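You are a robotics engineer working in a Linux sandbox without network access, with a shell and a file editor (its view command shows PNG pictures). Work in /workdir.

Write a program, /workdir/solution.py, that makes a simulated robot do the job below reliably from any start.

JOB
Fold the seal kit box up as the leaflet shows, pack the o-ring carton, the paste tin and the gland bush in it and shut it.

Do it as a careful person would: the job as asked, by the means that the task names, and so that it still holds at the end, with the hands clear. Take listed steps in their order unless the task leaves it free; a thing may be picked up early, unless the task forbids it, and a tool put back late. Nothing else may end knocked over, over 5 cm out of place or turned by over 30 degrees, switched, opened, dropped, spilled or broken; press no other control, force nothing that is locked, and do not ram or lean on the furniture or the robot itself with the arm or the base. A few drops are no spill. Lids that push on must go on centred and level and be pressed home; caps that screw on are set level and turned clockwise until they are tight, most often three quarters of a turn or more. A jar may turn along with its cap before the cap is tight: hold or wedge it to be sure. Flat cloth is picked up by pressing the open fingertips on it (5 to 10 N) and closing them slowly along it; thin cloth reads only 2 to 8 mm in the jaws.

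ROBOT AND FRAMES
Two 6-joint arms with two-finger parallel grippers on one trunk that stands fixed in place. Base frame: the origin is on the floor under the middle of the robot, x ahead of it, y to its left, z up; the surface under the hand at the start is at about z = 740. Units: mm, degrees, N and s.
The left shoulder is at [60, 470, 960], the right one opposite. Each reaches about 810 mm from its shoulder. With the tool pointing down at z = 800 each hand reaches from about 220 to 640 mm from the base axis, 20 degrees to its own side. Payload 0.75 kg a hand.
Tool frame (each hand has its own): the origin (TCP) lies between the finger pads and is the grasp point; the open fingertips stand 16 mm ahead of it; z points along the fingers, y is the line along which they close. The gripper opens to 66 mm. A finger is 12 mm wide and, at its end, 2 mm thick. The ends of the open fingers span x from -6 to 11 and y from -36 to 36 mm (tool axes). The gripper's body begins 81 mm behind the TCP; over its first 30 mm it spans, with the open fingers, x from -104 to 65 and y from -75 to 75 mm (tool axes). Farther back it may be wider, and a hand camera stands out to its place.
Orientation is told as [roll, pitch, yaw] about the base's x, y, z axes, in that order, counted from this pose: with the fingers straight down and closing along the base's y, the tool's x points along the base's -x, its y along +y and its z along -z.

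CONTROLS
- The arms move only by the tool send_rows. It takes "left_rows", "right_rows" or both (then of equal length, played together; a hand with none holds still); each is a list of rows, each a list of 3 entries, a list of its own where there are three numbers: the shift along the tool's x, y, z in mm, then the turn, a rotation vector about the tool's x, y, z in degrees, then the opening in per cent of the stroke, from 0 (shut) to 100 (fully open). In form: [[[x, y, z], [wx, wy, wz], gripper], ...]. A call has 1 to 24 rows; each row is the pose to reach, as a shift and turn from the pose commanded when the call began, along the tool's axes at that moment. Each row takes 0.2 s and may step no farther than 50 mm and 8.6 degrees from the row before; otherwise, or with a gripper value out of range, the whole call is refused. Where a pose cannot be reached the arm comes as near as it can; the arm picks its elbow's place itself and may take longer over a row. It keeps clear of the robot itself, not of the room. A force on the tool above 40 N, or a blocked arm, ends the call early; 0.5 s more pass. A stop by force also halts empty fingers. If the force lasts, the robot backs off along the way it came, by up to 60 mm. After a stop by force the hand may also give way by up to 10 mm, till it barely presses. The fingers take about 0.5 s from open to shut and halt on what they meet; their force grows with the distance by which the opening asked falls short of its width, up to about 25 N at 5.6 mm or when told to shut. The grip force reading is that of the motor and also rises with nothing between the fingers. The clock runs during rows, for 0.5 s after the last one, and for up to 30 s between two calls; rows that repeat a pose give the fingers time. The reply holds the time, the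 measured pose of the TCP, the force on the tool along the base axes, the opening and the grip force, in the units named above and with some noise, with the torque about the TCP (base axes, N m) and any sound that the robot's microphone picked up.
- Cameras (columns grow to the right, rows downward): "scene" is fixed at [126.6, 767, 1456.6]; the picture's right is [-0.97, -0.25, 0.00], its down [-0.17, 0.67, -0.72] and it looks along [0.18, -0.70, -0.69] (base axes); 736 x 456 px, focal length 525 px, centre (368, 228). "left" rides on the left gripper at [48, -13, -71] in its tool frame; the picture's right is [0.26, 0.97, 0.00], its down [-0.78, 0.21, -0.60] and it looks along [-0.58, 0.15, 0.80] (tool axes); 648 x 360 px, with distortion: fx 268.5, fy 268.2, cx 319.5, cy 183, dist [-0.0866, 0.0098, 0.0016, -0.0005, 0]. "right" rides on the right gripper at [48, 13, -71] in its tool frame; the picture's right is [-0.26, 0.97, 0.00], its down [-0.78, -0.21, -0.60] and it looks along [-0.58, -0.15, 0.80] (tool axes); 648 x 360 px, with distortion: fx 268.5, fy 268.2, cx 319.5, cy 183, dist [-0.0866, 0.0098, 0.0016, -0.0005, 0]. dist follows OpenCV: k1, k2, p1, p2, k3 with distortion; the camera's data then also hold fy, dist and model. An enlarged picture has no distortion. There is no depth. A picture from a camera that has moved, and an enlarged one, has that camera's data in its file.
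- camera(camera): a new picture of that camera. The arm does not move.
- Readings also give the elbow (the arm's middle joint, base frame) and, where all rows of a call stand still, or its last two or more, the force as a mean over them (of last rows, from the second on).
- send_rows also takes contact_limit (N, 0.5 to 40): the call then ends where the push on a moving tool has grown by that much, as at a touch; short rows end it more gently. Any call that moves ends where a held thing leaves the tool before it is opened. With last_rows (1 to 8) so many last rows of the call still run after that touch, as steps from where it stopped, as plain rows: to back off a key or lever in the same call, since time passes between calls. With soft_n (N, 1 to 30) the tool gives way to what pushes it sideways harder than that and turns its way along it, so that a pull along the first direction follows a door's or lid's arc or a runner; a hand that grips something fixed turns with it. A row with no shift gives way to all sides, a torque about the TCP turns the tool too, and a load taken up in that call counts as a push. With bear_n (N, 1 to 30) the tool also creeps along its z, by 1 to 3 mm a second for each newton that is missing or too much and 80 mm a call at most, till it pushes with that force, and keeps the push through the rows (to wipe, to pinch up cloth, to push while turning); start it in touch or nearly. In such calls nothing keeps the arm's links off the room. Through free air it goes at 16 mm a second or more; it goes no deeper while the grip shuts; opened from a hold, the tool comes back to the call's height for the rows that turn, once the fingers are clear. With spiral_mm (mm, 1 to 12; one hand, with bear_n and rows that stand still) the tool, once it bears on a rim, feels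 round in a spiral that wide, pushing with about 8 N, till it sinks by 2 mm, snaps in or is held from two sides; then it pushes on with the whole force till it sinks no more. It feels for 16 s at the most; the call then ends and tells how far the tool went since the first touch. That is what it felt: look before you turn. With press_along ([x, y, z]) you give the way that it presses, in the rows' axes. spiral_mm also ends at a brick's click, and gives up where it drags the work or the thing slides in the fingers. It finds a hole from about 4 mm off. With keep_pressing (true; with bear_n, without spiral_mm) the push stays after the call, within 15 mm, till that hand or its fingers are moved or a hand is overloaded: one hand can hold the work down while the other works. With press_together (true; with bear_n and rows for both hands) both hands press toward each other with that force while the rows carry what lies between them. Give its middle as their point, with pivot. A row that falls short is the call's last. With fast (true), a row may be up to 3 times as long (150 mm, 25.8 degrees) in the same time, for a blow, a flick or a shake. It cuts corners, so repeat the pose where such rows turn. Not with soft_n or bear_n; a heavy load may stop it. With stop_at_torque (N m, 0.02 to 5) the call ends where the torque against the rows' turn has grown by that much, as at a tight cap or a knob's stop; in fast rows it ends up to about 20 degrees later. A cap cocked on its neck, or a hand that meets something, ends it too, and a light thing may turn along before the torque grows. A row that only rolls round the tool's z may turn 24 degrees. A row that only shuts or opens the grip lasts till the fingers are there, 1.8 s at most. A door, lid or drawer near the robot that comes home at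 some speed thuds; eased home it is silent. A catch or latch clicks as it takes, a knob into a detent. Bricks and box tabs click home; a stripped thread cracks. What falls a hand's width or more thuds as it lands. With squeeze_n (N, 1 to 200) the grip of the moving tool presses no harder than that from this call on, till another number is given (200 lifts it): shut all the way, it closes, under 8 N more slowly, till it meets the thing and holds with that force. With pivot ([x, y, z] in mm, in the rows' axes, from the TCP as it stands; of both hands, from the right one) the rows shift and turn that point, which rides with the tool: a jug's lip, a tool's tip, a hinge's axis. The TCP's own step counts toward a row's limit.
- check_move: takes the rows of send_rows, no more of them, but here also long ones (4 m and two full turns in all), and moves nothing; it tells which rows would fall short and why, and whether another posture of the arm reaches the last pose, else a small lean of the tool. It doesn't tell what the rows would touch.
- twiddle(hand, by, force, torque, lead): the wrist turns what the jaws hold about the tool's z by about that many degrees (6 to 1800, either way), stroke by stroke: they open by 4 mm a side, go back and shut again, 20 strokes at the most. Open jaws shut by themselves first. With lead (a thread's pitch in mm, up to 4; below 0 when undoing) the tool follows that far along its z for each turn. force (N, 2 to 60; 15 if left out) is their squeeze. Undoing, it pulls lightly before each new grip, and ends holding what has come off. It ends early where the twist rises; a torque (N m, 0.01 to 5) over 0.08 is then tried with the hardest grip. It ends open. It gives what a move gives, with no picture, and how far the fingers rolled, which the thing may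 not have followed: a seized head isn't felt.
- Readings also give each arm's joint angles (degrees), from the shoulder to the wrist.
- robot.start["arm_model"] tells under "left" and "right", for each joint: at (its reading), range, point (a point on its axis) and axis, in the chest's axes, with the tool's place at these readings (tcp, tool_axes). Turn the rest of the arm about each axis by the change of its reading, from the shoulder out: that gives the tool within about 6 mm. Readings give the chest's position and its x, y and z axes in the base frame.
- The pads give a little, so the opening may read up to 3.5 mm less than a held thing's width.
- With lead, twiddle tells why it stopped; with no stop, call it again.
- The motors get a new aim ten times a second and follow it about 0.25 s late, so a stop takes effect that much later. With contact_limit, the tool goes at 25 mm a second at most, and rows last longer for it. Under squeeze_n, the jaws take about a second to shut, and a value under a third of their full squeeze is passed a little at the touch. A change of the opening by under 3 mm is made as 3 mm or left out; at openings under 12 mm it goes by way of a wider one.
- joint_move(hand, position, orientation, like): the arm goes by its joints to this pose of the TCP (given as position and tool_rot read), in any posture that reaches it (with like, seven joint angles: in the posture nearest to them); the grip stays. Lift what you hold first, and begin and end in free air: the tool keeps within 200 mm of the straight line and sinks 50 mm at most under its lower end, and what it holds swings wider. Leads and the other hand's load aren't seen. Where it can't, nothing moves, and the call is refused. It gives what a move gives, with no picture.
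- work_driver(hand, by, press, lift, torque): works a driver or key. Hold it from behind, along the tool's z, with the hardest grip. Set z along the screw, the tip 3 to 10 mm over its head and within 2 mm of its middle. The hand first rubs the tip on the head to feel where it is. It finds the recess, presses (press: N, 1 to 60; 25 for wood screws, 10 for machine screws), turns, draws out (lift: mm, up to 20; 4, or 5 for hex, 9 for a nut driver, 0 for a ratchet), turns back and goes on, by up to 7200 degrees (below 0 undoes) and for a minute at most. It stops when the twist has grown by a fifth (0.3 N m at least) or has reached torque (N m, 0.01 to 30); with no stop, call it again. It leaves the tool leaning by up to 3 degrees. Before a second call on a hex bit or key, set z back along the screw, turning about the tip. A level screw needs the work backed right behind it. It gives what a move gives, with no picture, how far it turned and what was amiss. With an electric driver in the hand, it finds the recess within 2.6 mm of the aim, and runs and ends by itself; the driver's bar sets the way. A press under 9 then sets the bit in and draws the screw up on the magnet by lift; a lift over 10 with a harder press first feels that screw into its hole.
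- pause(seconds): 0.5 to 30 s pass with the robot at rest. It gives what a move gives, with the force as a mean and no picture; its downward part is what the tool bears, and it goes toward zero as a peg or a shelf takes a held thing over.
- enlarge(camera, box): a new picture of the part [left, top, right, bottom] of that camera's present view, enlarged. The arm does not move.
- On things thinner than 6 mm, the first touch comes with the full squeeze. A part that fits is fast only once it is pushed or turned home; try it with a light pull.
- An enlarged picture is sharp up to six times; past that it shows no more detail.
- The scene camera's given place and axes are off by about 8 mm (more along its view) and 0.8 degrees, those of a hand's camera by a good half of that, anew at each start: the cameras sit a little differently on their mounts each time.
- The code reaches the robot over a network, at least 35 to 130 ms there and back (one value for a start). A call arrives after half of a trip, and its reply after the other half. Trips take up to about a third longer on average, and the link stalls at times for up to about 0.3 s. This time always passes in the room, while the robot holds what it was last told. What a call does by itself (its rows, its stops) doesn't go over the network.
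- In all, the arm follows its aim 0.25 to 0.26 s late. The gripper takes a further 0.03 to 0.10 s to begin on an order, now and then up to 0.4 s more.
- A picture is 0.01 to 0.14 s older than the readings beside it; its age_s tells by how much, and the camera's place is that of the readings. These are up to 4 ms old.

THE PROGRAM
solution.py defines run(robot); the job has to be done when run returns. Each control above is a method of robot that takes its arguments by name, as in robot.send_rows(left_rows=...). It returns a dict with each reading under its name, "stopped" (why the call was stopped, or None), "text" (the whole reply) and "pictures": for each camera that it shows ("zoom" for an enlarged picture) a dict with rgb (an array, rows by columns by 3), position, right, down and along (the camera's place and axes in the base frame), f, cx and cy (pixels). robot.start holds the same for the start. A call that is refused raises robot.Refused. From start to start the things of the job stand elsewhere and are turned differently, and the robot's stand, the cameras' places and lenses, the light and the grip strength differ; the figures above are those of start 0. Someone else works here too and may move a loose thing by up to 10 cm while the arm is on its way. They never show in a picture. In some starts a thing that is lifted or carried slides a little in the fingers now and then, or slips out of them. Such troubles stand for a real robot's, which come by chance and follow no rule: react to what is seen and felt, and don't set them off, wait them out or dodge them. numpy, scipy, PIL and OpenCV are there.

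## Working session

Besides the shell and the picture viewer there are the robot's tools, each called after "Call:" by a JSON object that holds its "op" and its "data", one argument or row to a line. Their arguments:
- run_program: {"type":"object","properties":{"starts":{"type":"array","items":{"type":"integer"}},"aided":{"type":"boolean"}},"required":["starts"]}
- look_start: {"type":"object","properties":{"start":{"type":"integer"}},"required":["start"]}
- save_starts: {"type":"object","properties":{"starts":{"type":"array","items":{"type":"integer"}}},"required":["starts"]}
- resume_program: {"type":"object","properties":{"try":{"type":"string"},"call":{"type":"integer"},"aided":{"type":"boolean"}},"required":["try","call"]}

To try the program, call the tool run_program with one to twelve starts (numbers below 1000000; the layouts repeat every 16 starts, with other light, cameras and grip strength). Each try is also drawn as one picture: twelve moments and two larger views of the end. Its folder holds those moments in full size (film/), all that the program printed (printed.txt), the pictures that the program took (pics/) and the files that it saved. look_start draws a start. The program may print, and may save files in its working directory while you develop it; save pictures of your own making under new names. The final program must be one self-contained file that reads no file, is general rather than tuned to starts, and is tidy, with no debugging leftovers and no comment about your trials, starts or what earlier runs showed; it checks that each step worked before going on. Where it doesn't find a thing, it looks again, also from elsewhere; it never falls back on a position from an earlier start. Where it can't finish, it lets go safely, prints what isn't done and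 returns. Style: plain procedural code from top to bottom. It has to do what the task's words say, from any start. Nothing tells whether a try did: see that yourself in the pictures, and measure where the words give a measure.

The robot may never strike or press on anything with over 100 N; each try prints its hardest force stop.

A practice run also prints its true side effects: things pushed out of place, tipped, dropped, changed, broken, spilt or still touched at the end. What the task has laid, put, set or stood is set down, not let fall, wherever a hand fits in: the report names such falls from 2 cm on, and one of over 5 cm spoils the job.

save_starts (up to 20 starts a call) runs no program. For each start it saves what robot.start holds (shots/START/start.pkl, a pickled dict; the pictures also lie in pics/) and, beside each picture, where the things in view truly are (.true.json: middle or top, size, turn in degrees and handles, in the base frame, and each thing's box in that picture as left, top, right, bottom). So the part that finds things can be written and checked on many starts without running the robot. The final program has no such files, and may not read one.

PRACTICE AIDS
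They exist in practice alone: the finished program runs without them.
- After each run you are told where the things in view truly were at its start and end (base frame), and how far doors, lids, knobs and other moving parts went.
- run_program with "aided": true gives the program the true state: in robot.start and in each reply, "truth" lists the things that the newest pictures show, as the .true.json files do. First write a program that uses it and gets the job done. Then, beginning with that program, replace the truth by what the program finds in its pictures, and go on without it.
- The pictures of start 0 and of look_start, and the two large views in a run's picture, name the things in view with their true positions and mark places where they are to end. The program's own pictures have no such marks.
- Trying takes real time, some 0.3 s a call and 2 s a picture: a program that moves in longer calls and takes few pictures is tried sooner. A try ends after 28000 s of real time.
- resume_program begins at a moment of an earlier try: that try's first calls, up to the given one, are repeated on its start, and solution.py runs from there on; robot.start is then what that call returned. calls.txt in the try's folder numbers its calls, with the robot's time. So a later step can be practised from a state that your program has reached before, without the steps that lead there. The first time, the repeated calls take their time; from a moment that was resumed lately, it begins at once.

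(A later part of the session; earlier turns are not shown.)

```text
truly, at the start (base frame, mm): seal kit box middle [290.0, 115.0, 741.0], turned 13.0 degrees; o-ring carton middle [437.0, -105.0, 750.0], turned -169.0 degrees; seal kit box inside top [289.0, 117.0, 743.0], turned 13.0 degrees; paste tin middle [241.0, -223.0, 749.0], turned 2.0 degrees; gland bush middle [380.0, -261.0, 750.0], turned 134.0 degrees; jack ram middle [382.0, -357.0, 820.0], turned -90.0 degrees; oil tank middle [462.0, -367.0, 808.0], turned -90.0 degrees; seal kit box front wall middle [315.0, 11.0, 741.0], turned to -0.0 degrees (shut 90.0, open 0.0); wiper ring middle [294.0, -359.0, 769.0], turned -90.0 degrees; seal kit box right front ear middle [424.0, 37.0, 741.0], turned to -0.0 degrees (shut 90.0, open 0.0); seal kit box right side middle [399.0, 141.0, 741.0], turned to 0.0 degrees (shut 90.0, open 0.0); seal kit box wall top middle [321.0, -17.0, 741.0], turned to -0.0 degrees (shut 90.0, open 0.0); seal kit box inner wall middle [328.0, -45.0, 741.0], turned to -0.0 degrees (shut 90.0, open 0.0); seal kit box left front ear middle [206.0, -16.0, 741.0], turned to -0.0 degrees (shut 90.0, open 0.0); seal kit box left side middle [181.0, 89.0, 741.0], turned to 0.0 degrees (shut 90.0, open 0.0); seal kit box back wall middle [265.0, 219.0, 741.0], turned to -0.0 degrees (shut 90.0, open 0.0)
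truly, at the end (base frame, mm): seal kit box middle [392.0, 71.0, 741.0], turned 0.0 degrees; seal kit box inside top [392.0, 72.0, 743.0], turned 0.0 degrees; jack ram middle [382.0, -357.0, 820.0], turned -90.0 degrees; oil tank middle [462.0, -367.0, 808.0], turned -90.0 degrees; wiper ring middle [294.0, -359.0, 769.0], turned -90.0 degrees; ram cylinder middle [466.0, -457.0, 805.0], turned -90.0 degrees; top nut middle [374.0, -449.0, 771.0], turned -90.0 degrees; tank o-ring middle [282.0, -454.0, 769.0], turned -90.0 degrees; jack parts board middle [374.0, -409.0, 755.0], turned -90.0 degrees; seal kit box left back ear middle [334.0, 149.0, 767.0], turned to 89.4 degrees (shut 90.0, open 0.0); seal kit box back wall middle [392.0, 153.0, 767.0], turned to 87.4 degrees (shut 90.0, open 0.0); seal kit box lid middle [392.0, 78.0, 794.0], turned to 91.7 degrees (shut 90.0, open 0.0); seal kit box left lid wing middle [309.0, 75.0, 774.0], turned to 87.9 degrees (shut 90.0, open 0.0); jack base middle [389.0, -640.0, 788.0], turned -90.0 degrees; seal kit box left side middle [305.0, 71.0, 767.0], turned to 89.5 degrees (shut 90.0, open 0.0); seal kit box leaflet middle [617.0, 146.0, 873.0], turned -88.0 degrees
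truly, parts that move: seal kit box front wall turns from 90 (shut) to 0 (open) degrees: -0 at the start, -3 to 90.5 on the way, 89.5 at the end; seal kit box right front ear turns from 90 (shut) to 0 (open) degrees: -0 at the start, -39.7 to 147.6 on the way, 89.6 at the end; seal kit box right side turns from 90 (shut) to 0 (open) degrees: 0 at the start, 0 to 151.2 on the way, 90.1 at the end; seal kit box wall top turns from 90 (shut) to 0 (open) degrees: -0 at the start, -0.4 to 91.6 on the way, 86 at the end; seal kit box inner wall turns from 90 (shut) to 0 (open) degrees: -0 at the start, -0 to 110.8 on the way, 93.2 at the end; seal kit box left front ear turns from 90 (shut) to 0 (open) degrees: -0 at the start, -27.9 to 148.2 on the way, 89.6 at the end; seal kit box left side turns from 90 (shut) to 0 (open) degrees: 0 at the start, 0 to 148.3 on the way, 89.5 at the end; seal kit box back wall turns from 90 (shut) to 0 (open) degrees: -0 at the start, -1 to 90.5 on the way, 87.4 at the end
DONE

start 158: the program ran to its end; ended at 1533 s after 631 calls; force stops 0; side effects: none; picture: runs/081_start158/film.png
truly, at the start (base frame, mm): seal kit box middle [400.0, 202.0, 741.0], turned 26.0 degrees; o-ring carton middle [377.0, -64.0, 750.0], turned -127.0 degrees; seal kit box inside top [400.0, 203.0, 743.0], turned 26.0 degrees; paste tin middle [477.0, -72.0, 749.0], turned -98.0 degrees; gland bush middle [516.0, 11.0, 750.0], turned 177.0 degrees; jack ram middle [432.0, -207.0, 820.0], turned -90.0 degrees; seal kit box left side middle [300.0, 152.0, 741.0], turned to 0.0 degrees (shut 90.0, open 0.0); seal kit box front wall middle [448.0, 105.0, 741.0], turned to -0.0 degrees (shut 90.0, open 0.0); seal kit box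 back wall middle [353.0, 298.0, 741.0], turned to -0.0 degrees (shut 90.0, open 0.0); seal kit box wall top middle [460.0, 80.0, 741.0], turned to -0.0 degrees (shut 90.0, open 0.0); seal kit box left front ear middle [347.0, 56.0, 741.0], turned to -0.0 degrees (shut 90.0, open 0.0); seal kit box right side middle [501.0, 251.0, 741.0], turned to 0.0 degrees (shut 90.0, open 0.0); seal kit box left back ear middle [253.0, 248.0, 741.0], turned to 0.0 degrees (shut 90.0, open 0.0); wiper ring middle [344.0, -209.0, 769.0], turned -90.0 degrees; seal kit box inner wall middle [473.0, 54.0, 741.0], turned to -0.0 degrees (shut 90.0, open 0.0); seal kit box right front ear middle [548.0, 155.0, 741.0], turned to -0.0 degrees (shut 90.0, open 0.0)
truly, at the end (base frame, mm): seal kit box middle [336.0, 75.0, 741.0], turned 7.0 degrees; seal kit box inside top [335.0, 77.0, 743.0], turned 7.0 degrees; tank o-ring middle [332.0, -304.0, 769.0], turned -90.0 degrees; jack ram middle [432.0, -207.0, 820.0], turned -90.0 degrees; top nut middle [424.0, -299.0, 771.0], turned -90.0 degrees; ram cylinder middle [516.0, -307.0, 805.0], turned -90.0 degrees; wiper ring middle [344.0, -209.0, 769.0], turned -90.0 degrees; jack parts board middle [424.0, -259.0, 755.0], turned -90.0 degrees; oil tank middle [512.0, -217.0, 808.0], turned -90.0 degrees; jack base middle [439.0, -490.0, 788.0], turned -90.0 degrees; seal kit box back wall middle [326.0, 158.0, 767.0], turned to 87.6 degrees (shut 90.0, open 0.0); seal kit box left back ear middle [269.0, 147.0, 767.0], turned to 89.5 degrees (shut 90.0, open 0.0); seal kit box lid middle [335.0, 82.0, 790.0], turned to 94.5 degrees (shut 90.0, open 0.0); seal kit box right lid wing middle [416.0, 89.0, 770.0], turned to 91.0 degrees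 (shut 90.0, open 0.0); clevis pin middle [330.0, -662.0, 775.0], turned -90.0 degrees; seal kit box right side middle [422.0, 85.0, 767.0], turned to 89.7 degrees (shut 90.0, open 0.0)
truly, parts that move: seal kit box left side turns from 90 (shut) to 0 (open) degrees: 0 at the start, 0 to 150.6 on the way, 89.9 at the end; seal kit box front wall turns from 90 (shut) to 0 (open) degrees: -0 at the start, -3.5 to 90.6 on the way, 89.4 at the end; seal kit box back wall turns from 90 (shut) to 0 (open) degrees: -0 at the start, -1.1 to 90.6 on the way, 87.6 at the end; seal kit box wall top turns from 90 (shut) to 0 (open) degrees: -0 at the start, -0.6 to 97.2 on the way, 89.3 at the end; seal kit box left front ear turns from 90 (shut) to 0 (open) degrees: -0 at the start, -37.1 to 148.5 on the way, 89.6 at the end; seal kit box right side turns from 90 (shut) to 0 (open) degrees: 0 at the start, 0 to 149.7 on the way, 89.7 at the end; seal kit box left back ear turns from 90 (shut) to 0 (open) degrees: 0 at the start, -37.6 to 147.6 on the way, 89.5 at the end; seal kit box inner wall turns from 90 (shut) to 0 (open) degrees: -0 at the start, -0 to 110.2 on the way, 89.9 at the end
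DONE

start 145: the program ran to its end; ended at 1569 s after 669 calls; force stops 0; side effects: none; picture: runs/081_start145/film.png
truly, at the start (base frame, mm): seal kit box middle [305.0, 217.0, 741.0], turned 31.0 degrees; o-ring carton middle [258.0, -134.0, 750.0], turned -31.0 degrees; seal kit box inside top [304.0, 218.0, 743.0], turned 31.0 degrees; paste tin middle [469.0, -13.0, 749.0], turned -44.0 degrees; gland bush middle [492.0, -104.0, 750.0], turned -167.0 degrees; jack ram middle [382.0, -257.0, 820.0], turned -90.0 degrees; seal kit box right side middle [402.0, 274.0, 741.0], turned to -0.0 degrees (shut 90.0, open 0.0); oil tank middle [462.0, -267.0, 808.0], turned -90.0 degrees; wiper ring middle [294.0, -259.0, 769.0], turned -90.0 degrees; seal kit box front wall middle [359.0, 125.0, 741.0], turned to -0.0 degrees (shut 90.0, open 0.0); seal kit box back wall middle [250.0, 309.0, 741.0], turned to -0.0 degrees (shut 90.0, open 0.0); seal kit box right front ear middle [456.0, 181.0, 741.0], turned to -0.0 degrees (shut 90.0, open 0.0); seal kit box right back ear middle [347.0, 366.0, 741.0], turned to 0.0 degrees (shut 90.0, open 0.0); seal kit box wall top middle [374.0, 100.0, 741.0], turned to -0.0 degrees (shut 90.0, open 0.0); seal kit box left side middle [208.0, 160.0, 741.0], turned to 0.0 degrees (shut 90.0, open 0.0); seal kit box inner wall middle [389.0, 75.0, 741.0], turned to -0.0 degrees (shut 90.0, open 0.0)
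truly, at the end (base frame, mm): seal kit box middle [356.0, 78.0, 741.0], turned 21.0 degrees; seal kit box inside top [355.0, 80.0, 743.0], turned 21.0 degrees; jack ram middle [382.0, -257.0, 820.0], turned -90.0 degrees; ram cylinder middle [466.0, -357.0, 805.0], turned -90.0 degrees; top nut middle [374.0, -349.0, 771.0], turned -90.0 degrees; oil tank middle [462.0, -267.0, 808.0], turned -90.0 degrees; tank o-ring middle [282.0, -354.0, 769.0], turned -90.0 degrees; wiper ring middle [294.0, -259.0, 769.0], turned -90.0 degrees; jack parts board middle [374.0, -309.0, 755.0], turned -90.0 degrees; jack base middle [389.0, -540.0, 788.0], turned -90.0 degrees; seal kit box back wall middle [327.0, 156.0, 767.0], turned to 87.6 degrees (shut 90.0, open 0.0); seal kit box left back ear middle [274.0, 131.0, 767.0], turned to 89.5 degrees (shut 90.0, open 0.0); seal kit box lid middle [353.0, 85.0, 790.0], turned to 94.4 degrees (shut 90.0, open 0.0); seal kit box leaflet middle [659.0, 292.0, 873.0], turned -93.0 degrees; seal kit box right lid wing middle [431.0, 112.0, 770.0], turned to 88.0 degrees (shut 90.0, open 0.0); seal kit box right side middle [436.0, 109.0, 767.0], turned to 90.2 degrees (shut 90.0, open 0.0)
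truly, parts that move: seal kit box right side turns from 90 (shut) to 0 (open) degrees: -0 at the start, -0 to 151.5 on the way, 90.2 at the end; seal kit box front wall turns from 90 (shut) to 0 (open) degrees: -0 at the start, -2 to 90.5 on the way, 89.4 at the end; seal kit box back wall turns from 90 (shut) to 0 (open) degrees: -0 at the start, -0.9 to 91.3 on the way, 87.6 at the end; seal kit box right front ear turns from 90 (shut) to 0 (open) degrees: -0 at the start, -40.9 to 148.3 on the way, 89.6 at the end; seal kit box right back ear turns from 90 (shut) to 0 (open) degrees: 0 at the start, -41.3 to 148.1 on the way, 89.5 at the end; seal kit box wall top turns from 90 (shut) to 0 (open) degrees: -0 at the start, -0.5 to 97.4 on the way, 89.6 at the end; seal kit box left side turns from 90 (shut) to 0 (open) degrees: 0 at the start, 0 to 149.7 on the way, 89.7 at the end; seal kit box inner wall turns from 90 (shut) to 0 (open) degrees: -0 at the start, -0 to 110.3 on the way, 89.5 at the end
DONE

start 154: the program ran to its end; ended at 1601 s after 659 calls; force stops 0; side effects: none; picture: runs/081_start154/film.png
truly, at the start (base frame, mm): seal kit box middle [325.0, 134.0, 741.0], turned 11.0 degrees; o-ring carton middle [391.0, -115.0, 750.0], turned -22.0 degrees; seal kit box inside top [324.0, 136.0, 743.0], turned 11.0 degrees; paste tin middle [417.0, -201.0, 749.0], turned -70.0 degrees; gland bush middle [538.0, -41.0, 750.0], turned 58.0 degrees; seal kit box front wall middle [345.0, 29.0, 741.0], turned to -0.0 degrees (shut 90.0, open 0.0); jack ram middle [432.0, -307.0, 820.0], turned -90.0 degrees; seal kit box right side middle [435.0, 155.0, 741.0], turned to 0.0 degrees (shut 90.0, open 0.0); seal kit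 box wall top middle [350.0, 0.0, 741.0], turned to -0.0 degrees (shut 90.0, open 0.0); seal kit box left side middle [215.0, 113.0, 741.0], turned to -0.0 degrees (shut 90.0, open 0.0); seal kit box back wall middle [305.0, 239.0, 741.0], turned to -0.0 degrees (shut 90.0, open 0.0); seal kit box right front ear middle [455.0, 49.0, 741.0], turned to -0.0 degrees (shut 90.0, open 0.0); seal kit box inner wall middle [355.0, -28.0, 741.0], turned to -0.0 degrees (shut 90.0, open 0.0); seal kit box left front ear middle [234.0, 8.0, 741.0], turned to -0.0 degrees (shut 90.0, open 0.0); wiper ring middle [344.0, -309.0, 769.0], turned -90.0 degrees; seal kit box right back ear middle [415.0, 260.0, 741.0], turned to 0.0 degrees (shut 90.0, open 0.0)
truly, at the end (base frame, mm): seal kit box middle [350.0, 56.0, 741.0], turned 7.0 degrees; seal kit box inside top [350.0, 58.0, 743.0], turned 7.0 degrees; jack ram middle [432.0, -307.0, 820.0], turned -90.0 degrees; tank o-ring middle [332.0, -404.0, 769.0], turned -90.0 degrees; wiper ring middle [344.0, -309.0, 769.0], turned -90.0 degrees; top nut middle [424.0, -399.0, 771.0], turned -90.0 degrees; oil tank middle [512.0, -317.0, 808.0], turned -90.0 degrees; ram cylinder middle [516.0, -407.0, 805.0], turned -90.0 degrees; jack parts board middle [424.0, -359.0, 755.0], turned -90.0 degrees; seal kit box back wall middle [340.0, 138.0, 767.0], turned to 87.6 degrees (shut 90.0, open 0.0); seal kit box left back ear middle [283.0, 128.0, 767.0], turned to 89.5 degrees (shut 90.0, open 0.0); jack base middle [439.0, -590.0, 788.0], turned -90.0 degrees; seal kit box lid middle [349.0, 63.0, 790.0], turned to 94.4 degrees (shut 90.0, open 0.0); seal kit box right lid wing middle [431.0, 70.0, 770.0], turned to 88.5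 degrees (shut 90.0, open 0.0); seal kit box leaflet middle [678.0, 232.0, 873.0], turned -86.0 degrees; seal kit box right side middle [436.0, 66.0, 767.0], turned to 89.7 degrees (shut 90.0, open 0.0)
truly, parts that move: seal kit box front wall turns from 90 (shut) to 0 (open) degrees: -0 at the start, -3 to 90.6 on the way, 89.4 at the end; seal kit box right side turns from 90 (shut) to 0 (open) degrees: 0 at the start, 0 to 151.2 on the way, 89.7 at the end; seal kit box wall top turns from 90 (shut) to 0 (open) degrees: -0 at the start, -0.4 to 97.3 on the way, 90.6 at the end; seal kit box left side turns from 90 (shut) to 0 (open) degrees: -0 at the start, -0 to 152.1 on the way, 89.9 at the end; seal kit box back wall turns from 90 (shut) to 0 (open) degrees: -0 at the start, -1.1 to 90.9 on the way, 87.6 at the end; seal kit box right front ear turns from 90 (shut) to 0 (open) degrees: -0 at the start, -39.9 to 148.7 on the way, 89.6 at the end; seal kit box inner wall turns from 90 (shut) to 0 (open) degrees: -0 at the start, -0 to 110.1 on the way, 88.6 at the end; seal kit box left front ear turns from 90 (shut) to 0 (open) degrees: -0 at the start, -43.8 to 147.7 on the way, 89.6 at the end
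DONE

start 144: the program ran to its end; ended at 1684 s after 676 calls; force stops 0; side effects: none; picture: runs/081_start144/film.png
truly, at the start (base frame, mm): seal kit box middle [321.0, 128.0, 741.0], turned 21.0 degrees; o-ring carton middle [228.0, -128.0, 750.0], turned -150.0 degrees; seal kit box inside top [320.0, 130.0, 743.0], turned 21.0 degrees; paste tin middle [409.0, -207.0, 749.0], turned -119.0 degrees; gland bush middle [439.0, -111.0, 750.0], turned 134.0 degrees; seal kit box back wall middle [282.0, 228.0, 741.0], turned to -0.0 degrees (shut 90.0, open 0.0); seal kit box right side middle [426.0, 169.0, 741.0], turned to 0.0 degrees (shut 90.0, open 0.0); seal kit box front wall middle [360.0, 28.0, 741.0], turned to -0.0 degrees (shut 90.0, open 0.0); seal kit box left side middle [216.0, 88.0, 741.0], turned to 0.0 degrees (shut 90.0, open 0.0); jack ram middle [382.0, -307.0, 820.0], turned -90.0 degrees; seal kit box right back ear middle [387.0, 268.0, 741.0], turned to 0.0 degrees (shut 90.0, open 0.0); seal kit box wall top middle [370.0, 1.0, 741.0], turned to -0.0 degrees (shut 90.0, open 0.0); seal kit box left back ear middle [178.0, 188.0, 741.0], turned to 0.0 degrees (shut 90.0, open 0.0); seal kit box right front ear middle [464.0, 68.0, 741.0], turned to -0.0 degrees (shut 90.0, open 0.0); seal kit box inner wall middle [380.0, -25.0, 741.0], turned to -0.0 degrees (shut 90.0, open 0.0); seal kit box left front ear middle [255.0, -12.0, 741.0], turned to -0.0 degrees (shut 90.0, open 0.0)
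truly, at the end (base frame, mm): seal kit box middle [402.0, 76.0, 741.0], turned 6.0 degrees; seal kit box inside top [402.0, 77.0, 743.0], turned 6.0 degrees; jack ram middle [382.0, -307.0, 820.0], turned -90.0 degrees; oil tank middle [462.0, -317.0, 808.0], turned -90.0 degrees; ram cylinder middle [466.0, -407.0, 805.0], turned -90.0 degrees; top nut middle [374.0, -399.0, 771.0], turned -90.0 degrees; tank o-ring middle [282.0, -404.0, 769.0], turned -90.0 degrees; wiper ring middle [294.0, -309.0, 769.0], turned -90.0 degrees; jack parts board middle [374.0, -359.0, 755.0], turned -90.0 degrees; seal kit box back wall middle [393.0, 158.0, 767.0], turned to 87.7 degrees (shut 90.0, open 0.0); seal kit box left back ear middle [336.0, 148.0, 767.0], turned to 89.5 degrees (shut 90.0, open 0.0); jack base middle [389.0, -590.0, 788.0], turned -90.0 degrees; seal kit box lid middle [401.0, 83.0, 789.0], turned to 94.8 degrees (shut 90.0, open 0.0); seal kit box left lid wing middle [320.0, 72.0, 769.0], turned to 89.8 degrees (shut 90.0, open 0.0); seal kit box left side middle [316.0, 67.0, 767.0], turned to 89.8 degrees (shut 90.0, open 0.0); seal kit box right lid wing middle [483.0, 89.0, 769.0], turned to 88.8 degrees (shut 90.0, open 0.0)
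truly, parts that move: seal kit box back wall turns from 90 (shut) to 0 (open) degrees: -0 at the start, -1.3 to 90.9 on the way, 87.7 at the end; seal kit box right side turns from 90 (shut) to 0 (open) degrees: 0 at the start, 0 to 150.6 on the way, 89.8 at the end; seal kit box front wall turns from 90 (shut) to 0 (open) degrees: -0 at the start, -1 to 90.5 on the way, 89.4 at the end; seal kit box left side turns from 90 (shut) to 0 (open) degrees: 0 at the start, 0 to 150.5 on the way, 89.8 at the end; seal kit box right back ear turns from 90 (shut) to 0 (open) degrees: 0 at the start, -36.9 to 148.4 on the way, 89.5 at the end; seal kit box wall top turns from 90 (shut) to 0 (open) degrees: -0 at the start, -0.8 to 96.5 on the way, 90.2 at the end; seal kit box left back ear turns from 90 (shut) to 0 (open) degrees: 0 at the start, -37.5 to 147.2 on the way, 89.5 at the end; seal kit box right front ear turns from 90 (shut) to 0 (open) degrees: -0 at the start, -36.5 to 147.6 on the way, 89.6 at the end
DONE

start 159: the program ran to its end; ended at 1788 s after 728 calls; force stops 0; side effects: none; picture: runs/081_start159/film.png
truly, at the start (base frame, mm): seal kit box middle [354.0, 189.0, 741.0], turned -17.0 degrees; o-ring carton middle [281.0, -55.0, 750.0], turned 119.0 degrees; seal kit box inside top [354.0, 191.0, 743.0], turned -17.0 degrees; paste tin middle [442.0, -172.0, 749.0], turned 145.0 degrees; gland bush middle [302.0, -160.0, 750.0], turned 80.0 degrees; jack ram middle [382.0, -307.0, 820.0], turned -90.0 degrees; seal kit box inner wall middle [305.0, 32.0, 741.0], turned to -0.0 degrees (shut 90.0, open 0.0); seal kit box right side middle [461.0, 156.0, 741.0], turned to 0.0 degrees (shut 90.0, open 0.0); seal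 kit box back wall middle [385.0, 292.0, 741.0], turned to -0.0 degrees (shut 90.0, open 0.0); seal kit box wall top middle [314.0, 59.0, 741.0], turned to -0.0 degrees (shut 90.0, open 0.0); seal kit box front wall middle [322.0, 87.0, 741.0], turned to -0.0 degrees (shut 90.0, open 0.0); seal kit box right front ear middle [429.0, 54.0, 741.0], turned to -0.0 degrees (shut 90.0, open 0.0); seal kit box left side middle [246.0, 222.0, 741.0], turned to 0.0 degrees (shut 90.0, open 0.0); seal kit box right back ear middle [492.0, 259.0, 741.0], turned to 0.0 degrees (shut 90.0, open 0.0); wiper ring middle [294.0, -309.0, 769.0], turned -90.0 degrees; oil tank middle [462.0, -317.0, 808.0], turned -90.0 degrees
truly, at the end (base frame, mm): seal kit box middle [423.0, 69.0, 741.0], turned 12.0 degrees; seal kit box inside top [423.0, 70.0, 743.0], turned 12.0 degrees; jack ram middle [382.0, -307.0, 820.0], turned -90.0 degrees; oil tank middle [462.0, -317.0, 808.0], turned -90.0 degrees; ram cylinder middle [466.0, -407.0, 805.0], turned -90.0 degrees; top nut middle [374.0, -399.0, 771.0], turned -90.0 degrees; tank o-ring middle [282.0, -404.0, 769.0], turned -90.0 degrees; wiper ring middle [294.0, -309.0, 769.0], turned -90.0 degrees; jack parts board middle [374.0, -359.0, 755.0], turned -90.0 degrees; seal kit box back wall middle [406.0, 149.0, 767.0], turned to 87.6 degrees (shut 90.0, open 0.0); seal kit box left back ear middle [350.0, 133.0, 767.0], turned to 89.4 degrees (shut 90.0, open 0.0); jack base middle [389.0, -590.0, 788.0], turned -90.0 degrees; seal kit box lid middle [422.0, 76.0, 791.0], turned to 93.7 degrees (shut 90.0, open 0.0); seal kit box left lid wing middle [342.0, 55.0, 771.0], turned to 89.9 degrees (shut 90.0, open 0.0); seal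 kit box left side middle [339.0, 50.0, 767.0], turned to 89.6 degrees (shut 90.0, open 0.0); seal kit box leaflet middle [650.0, 174.0, 873.0], turned -89.0 degrees
truly, parts that move: seal kit box inner wall turns from 90 (shut) to 0 (open) degrees: -0 at the start, -0 to 108.2 on the way, 89.2 at the end; seal kit box right side turns from 90 (shut) to 0 (open) degrees: 0 at the start, 0 to 148.7 on the way, 89.6 at the end; seal kit box back wall turns from 90 (shut) to 0 (open) degrees: -0 at the start, -1.3 to 90.5 on the way, 87.6 at the end; seal kit box wall top turns from 90 (shut) to 0 (open) degrees: -0 at the start, -0.8 to 97 on the way, 90 at the end; seal kit box front wall turns from 90 (shut) to 0 (open) degrees: -0 at the start, -4.3 to 90.6 on the way, 89.4 at the end; seal kit box right front ear turns from 90 (shut) to 0 (open) degrees: -0 at the start, -27.9 to 148.2 on the way, 89.6 at the end; seal kit box left side turns from 90 (shut) to 0 (open) degrees: 0 at the start, 0 to 149.9 on the way, 89.6 at the end; seal kit box right back ear turns from 90 (shut) to 0 (open) degrees: 0 at the start, -28.1 to 148.3 on the way, 89.4 at the end
DONE
```

```bash
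cd /workdir; for r in runs/081_*; do echo "$r clicks $(grep -c 'SOUND.*click' $r/notes.txt) thuds $(grep -c 'SOUND.*thud' $r/notes.txt) trouble $(grep -c TROUBLE $r/notes.txt) stops $(grep -c '^stopped' $r/notes.txt) left $(grep -c 'left the tool' $r/notes.txt) strokes $(grep -c '^caught' $r/notes.txt) lifted $(grep -c 'stroke: width.*True' $r/notes.txt) lids $(grep -c ' hold r' $r/notes.txt) looks $(grep -c '^look' $r/notes.txt)"; done; grep -h "SOUND" runs/081_start148/notes.txt runs/081_start149/notes.txt | cut -c1-200
```

```text
runs/081_start144 clicks 1 thuds 0 trouble 0 stops 0 left 0 strokes 15 lifted 5 lids 1 looks 31
runs/081_start145 clicks 1 thuds 0 trouble 0 stops 1 left 1 strokes 13 lifted 5 lids 1 looks 31
runs/081_start148 clicks 1 thuds 0 trouble 0 stops 1 left 1 strokes 10 lifted 5 lids 1 looks 32
runs/081_start149 clicks 1 thuds 0 trouble 0 stops 3 left 3 strokes 9 lifted 5 lids 1 looks 31
runs/081_start150 clicks 1 thuds 0 trouble 2 stops 4 left 1 strokes 10 lifted 6 lids 1 looks 44
runs/081_start151 clicks 1 thuds 0 trouble 0 stops 3 left 3 strokes 22 lifted 6 lids 1 looks 36
runs/081_start152 clicks 1 thuds 0 trouble 0 stops 2 left 2 strokes 11 lifted 5 lids 1 looks 31
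runs/081_start153 clicks 1 thuds 0 trouble 0 stops 4 left 4 strokes 10 lifted 5 lids 1 looks 29
runs/081_start154 clicks 1 thuds 0 trouble 0 stops 2 left 2 strokes 13 lifted 5 lids 1 looks 32
runs/081_start155 clicks 1 thuds 0 trouble 0 stops 5 left 5 strokes 17 lifted 4 lids 1 looks 32
runs/081_start158 clicks 1 thuds 0 trouble 0 stops 1 left 1 strokes 11 lifted 6 lids 1 looks 29
runs/081_start159 clicks 1 thuds 0 trouble 0 stops 4 left 4 strokes 21 lifted 5 lids 1 looks 36
  SOUND 348 heard: click, click
  SOUND 337 heard: click, click
```

View /workdir/runs/081_start148/film.png

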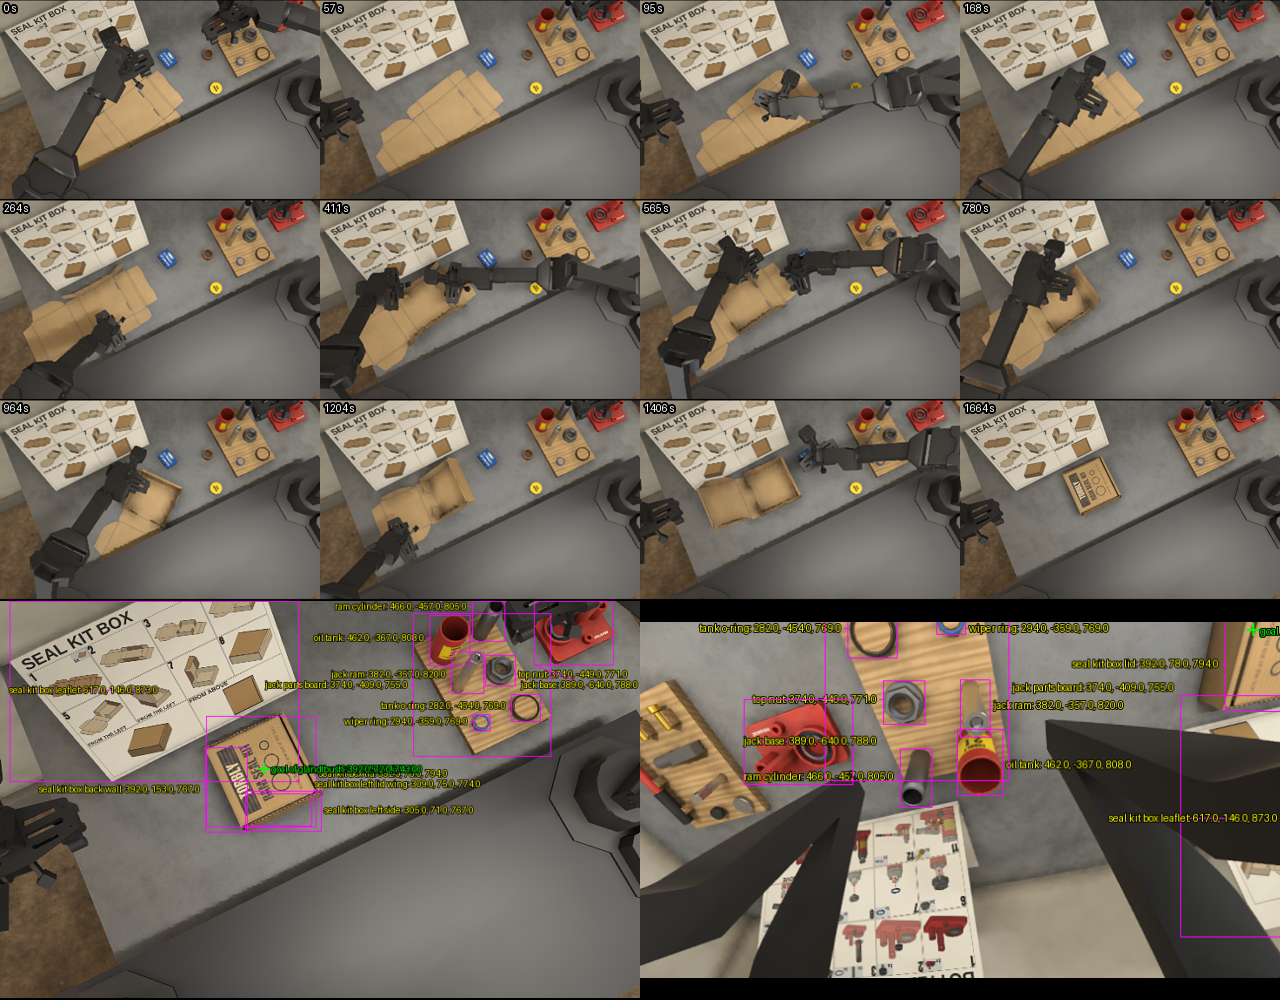

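```bash
cd /workdir && grep -n "TROUBLE\|^stopped\|^MARK\|drag to" runs/081_start150/notes.txt | cut -c1-170 | head -50; echo; grep -A30 "MARK pack_all" runs/081_start148/notes.txt | grep "home\|held\|off\|shut\|look" | cut -c1-190
```

```text
7:MARK find_blank call 44 t None
9:MARK find_things call 56 t None
33:MARK far call 106 t None
34:drag to [395. 200.] 3 by far left
57:MARK near call 159 t None
58:MARK fold_sides call 159 t None
59:drag to [370. 210.] 5 by far left
79:MARK fold_ears call 242 t None
90:MARK started call 263 t None
94:MARK raised call 280 t None
95:drag to [375.  80.] 26 by far left
109:stopped: stopped in row 3 (right hand): the held thing left the tool; the commanded pose is now the measured one
130:MARK sprung call 334 t None
131:drag to [390.  20.] 2 by far left
149:stopped: stopped in row 2 (left hand): the force on the tool passed its limit at 42 N (the readings are from after the stop); the commanded pose is now the measured o
163:stopped: stopped in row 3 (left hand): the force on the tool passed its limit at 44 N (the readings are from after the stop); the commanded pose is now the measured o
169:MARK sprung call 396 t None
170:TROUBLE there is no place on the bench where the hands can do the next step
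173:MARK sprung call 401 t None
174:drag to [360.  20.] 20 by far left
178:TROUBLE there is no place on the bench where the hands can do the next step
181:MARK sprung call 418 t None
182:drag to [390.  20.] 2 by far left
186:drag to [360.9  19.1] 20 by far left
232:MARK sprung call 509 t None
233:drag to [330. 120.] 20 by far left
267:MARK sprung call 571 t None
268:drag to [390.  20.] 2 by far left
286:stopped: stopped in row 2 (left hand): the force on the tool passed its limit at 45 N (the readings are from after the stop); the commanded pose is now the measured o
316:MARK fold_front call 653 t None
317:drag to [390.  70.] 3 by far left
326:MARK fold_back call 679 t None
351:MARK far wing call 736 t None
357:drag to [404.2  60.5] 3 by far wing left
372:MARK near wing call 790 t None
388:MARK flap call 827 t None
389:MARK fold_lid_flaps call 827 t None
401:MARK o-ring carton call 860 t None
409:MARK paste tin call 880 t None
417:MARK gland bush call 900 t None
418:MARK pack_all call 900 t None
442:MARK shut_box call 938 t None

#657 home2 l at [  2.5 -42.1  58.4] err [2.5 0.9 1.6] F [-5.3  6.6  1.9] w 0.0 | front=89.4 inner=93.1 nearF=89.6 nearW=87.9 near=89.4 lid=88.8 flap=91.4 farF=89.6 farW=88.0 far=90.1 top=86.
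#658 home5 l at [  0.5 -41.   54.5] err [ 0.5  2.  -2.3] F [ 1.4 -0.6  2.6] w 0.0 | front=89.4 inner=93.1 nearF=89.6 nearW=87.9 near=89.4 lid=91.2 flap=89.1 farF=89.6 farW=88.0 far=90.1 top=
#659 home9 l at [ -1.2 -39.8  51.5] err [-1.2  3.2 -5.3] F [-0.4  1.2  8.2] w 0.0 | front=89.4 inner=93.1 nearF=89.6 nearW=88.0 near=89.5 lid=92.5 flap=87.7 farF=89.6 farW=88.0 far=90.1 top=
#660 home14 l at [ -1.1 -39.7  51.4] err [-1.1  3.3 -5.4] F [ 0.1  2.1 11.5] w 0.0 | front=89.4 inner=93.1 nearF=89.6 nearW=88.0 near=89.5 lid=92.6 flap=87.7 farF=89.6 farW=88.0 far=90.1 top
#661 home19 l at [ -1.1 -39.7  51.4] err [-1.1  3.3 -5.4] F [ 0.3  2.2 16.8] w 0.0 | front=89.5 inner=93.1 nearF=89.6 nearW=88.0 near=89.5 lid=92.6 flap=87.7 farF=89.6 farW=88.0 far=90.1 top
#662 home24 l at [ -1.1 -39.6  51.3] err [-1.1  3.4 -5.5] F [ 2.6  0.4 21.5] w 0.0 | front=89.5 inner=93.1 nearF=89.6 nearW=88.0 near=89.5 lid=92.6 flap=87.7 farF=89.6 farW=88.0 far=90.1 top
#663 held l at [ -1.2 -39.7  51.3] err [-1.2  3.3 -5.5] F [ 2.3  1.1 21.5] w 0.0 | front=89.5 inner=93.1 nearF=89.6 nearW=88.0 near=89.5 lid=92.6 flap=87.7 farF=89.6 farW=88.0 far=90.1 top=8
#664 off l at [  1.5 -27.2  89.2] err [1.5 1.  0.7] F [ 5.5 -5.9 -3. ] w 0.0 | front=89.5 inner=93.2 nearF=89.6 nearW=87.9 near=89.5 lid=91.7 flap=87.9 farF=89.6 farW=88.0 far=90.1 top=86.0 
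look 32 lid call 669 t None clear 0.84 box [395.   72.1 740. ] -0.1 tilt -0.0 near=90 far=89 nearF=90 farF=90 nearB=85 farB=86 front=89 top=90 inner=90 back=89 lid=90 flap=87 nearW=87 farW=8
shut? [np.float32(0.0025812155), np.float32(0.01842055)] back=87.4 front=89.5 inner=93.2 nearB=89.4 nearF=89.6 nearW=87.9 near=89.5 lid=91.7 flap=87.9 farB=89.5 top=86.0 box [392.0, 71.0, 74
MARK shut_box call 675 t None
```

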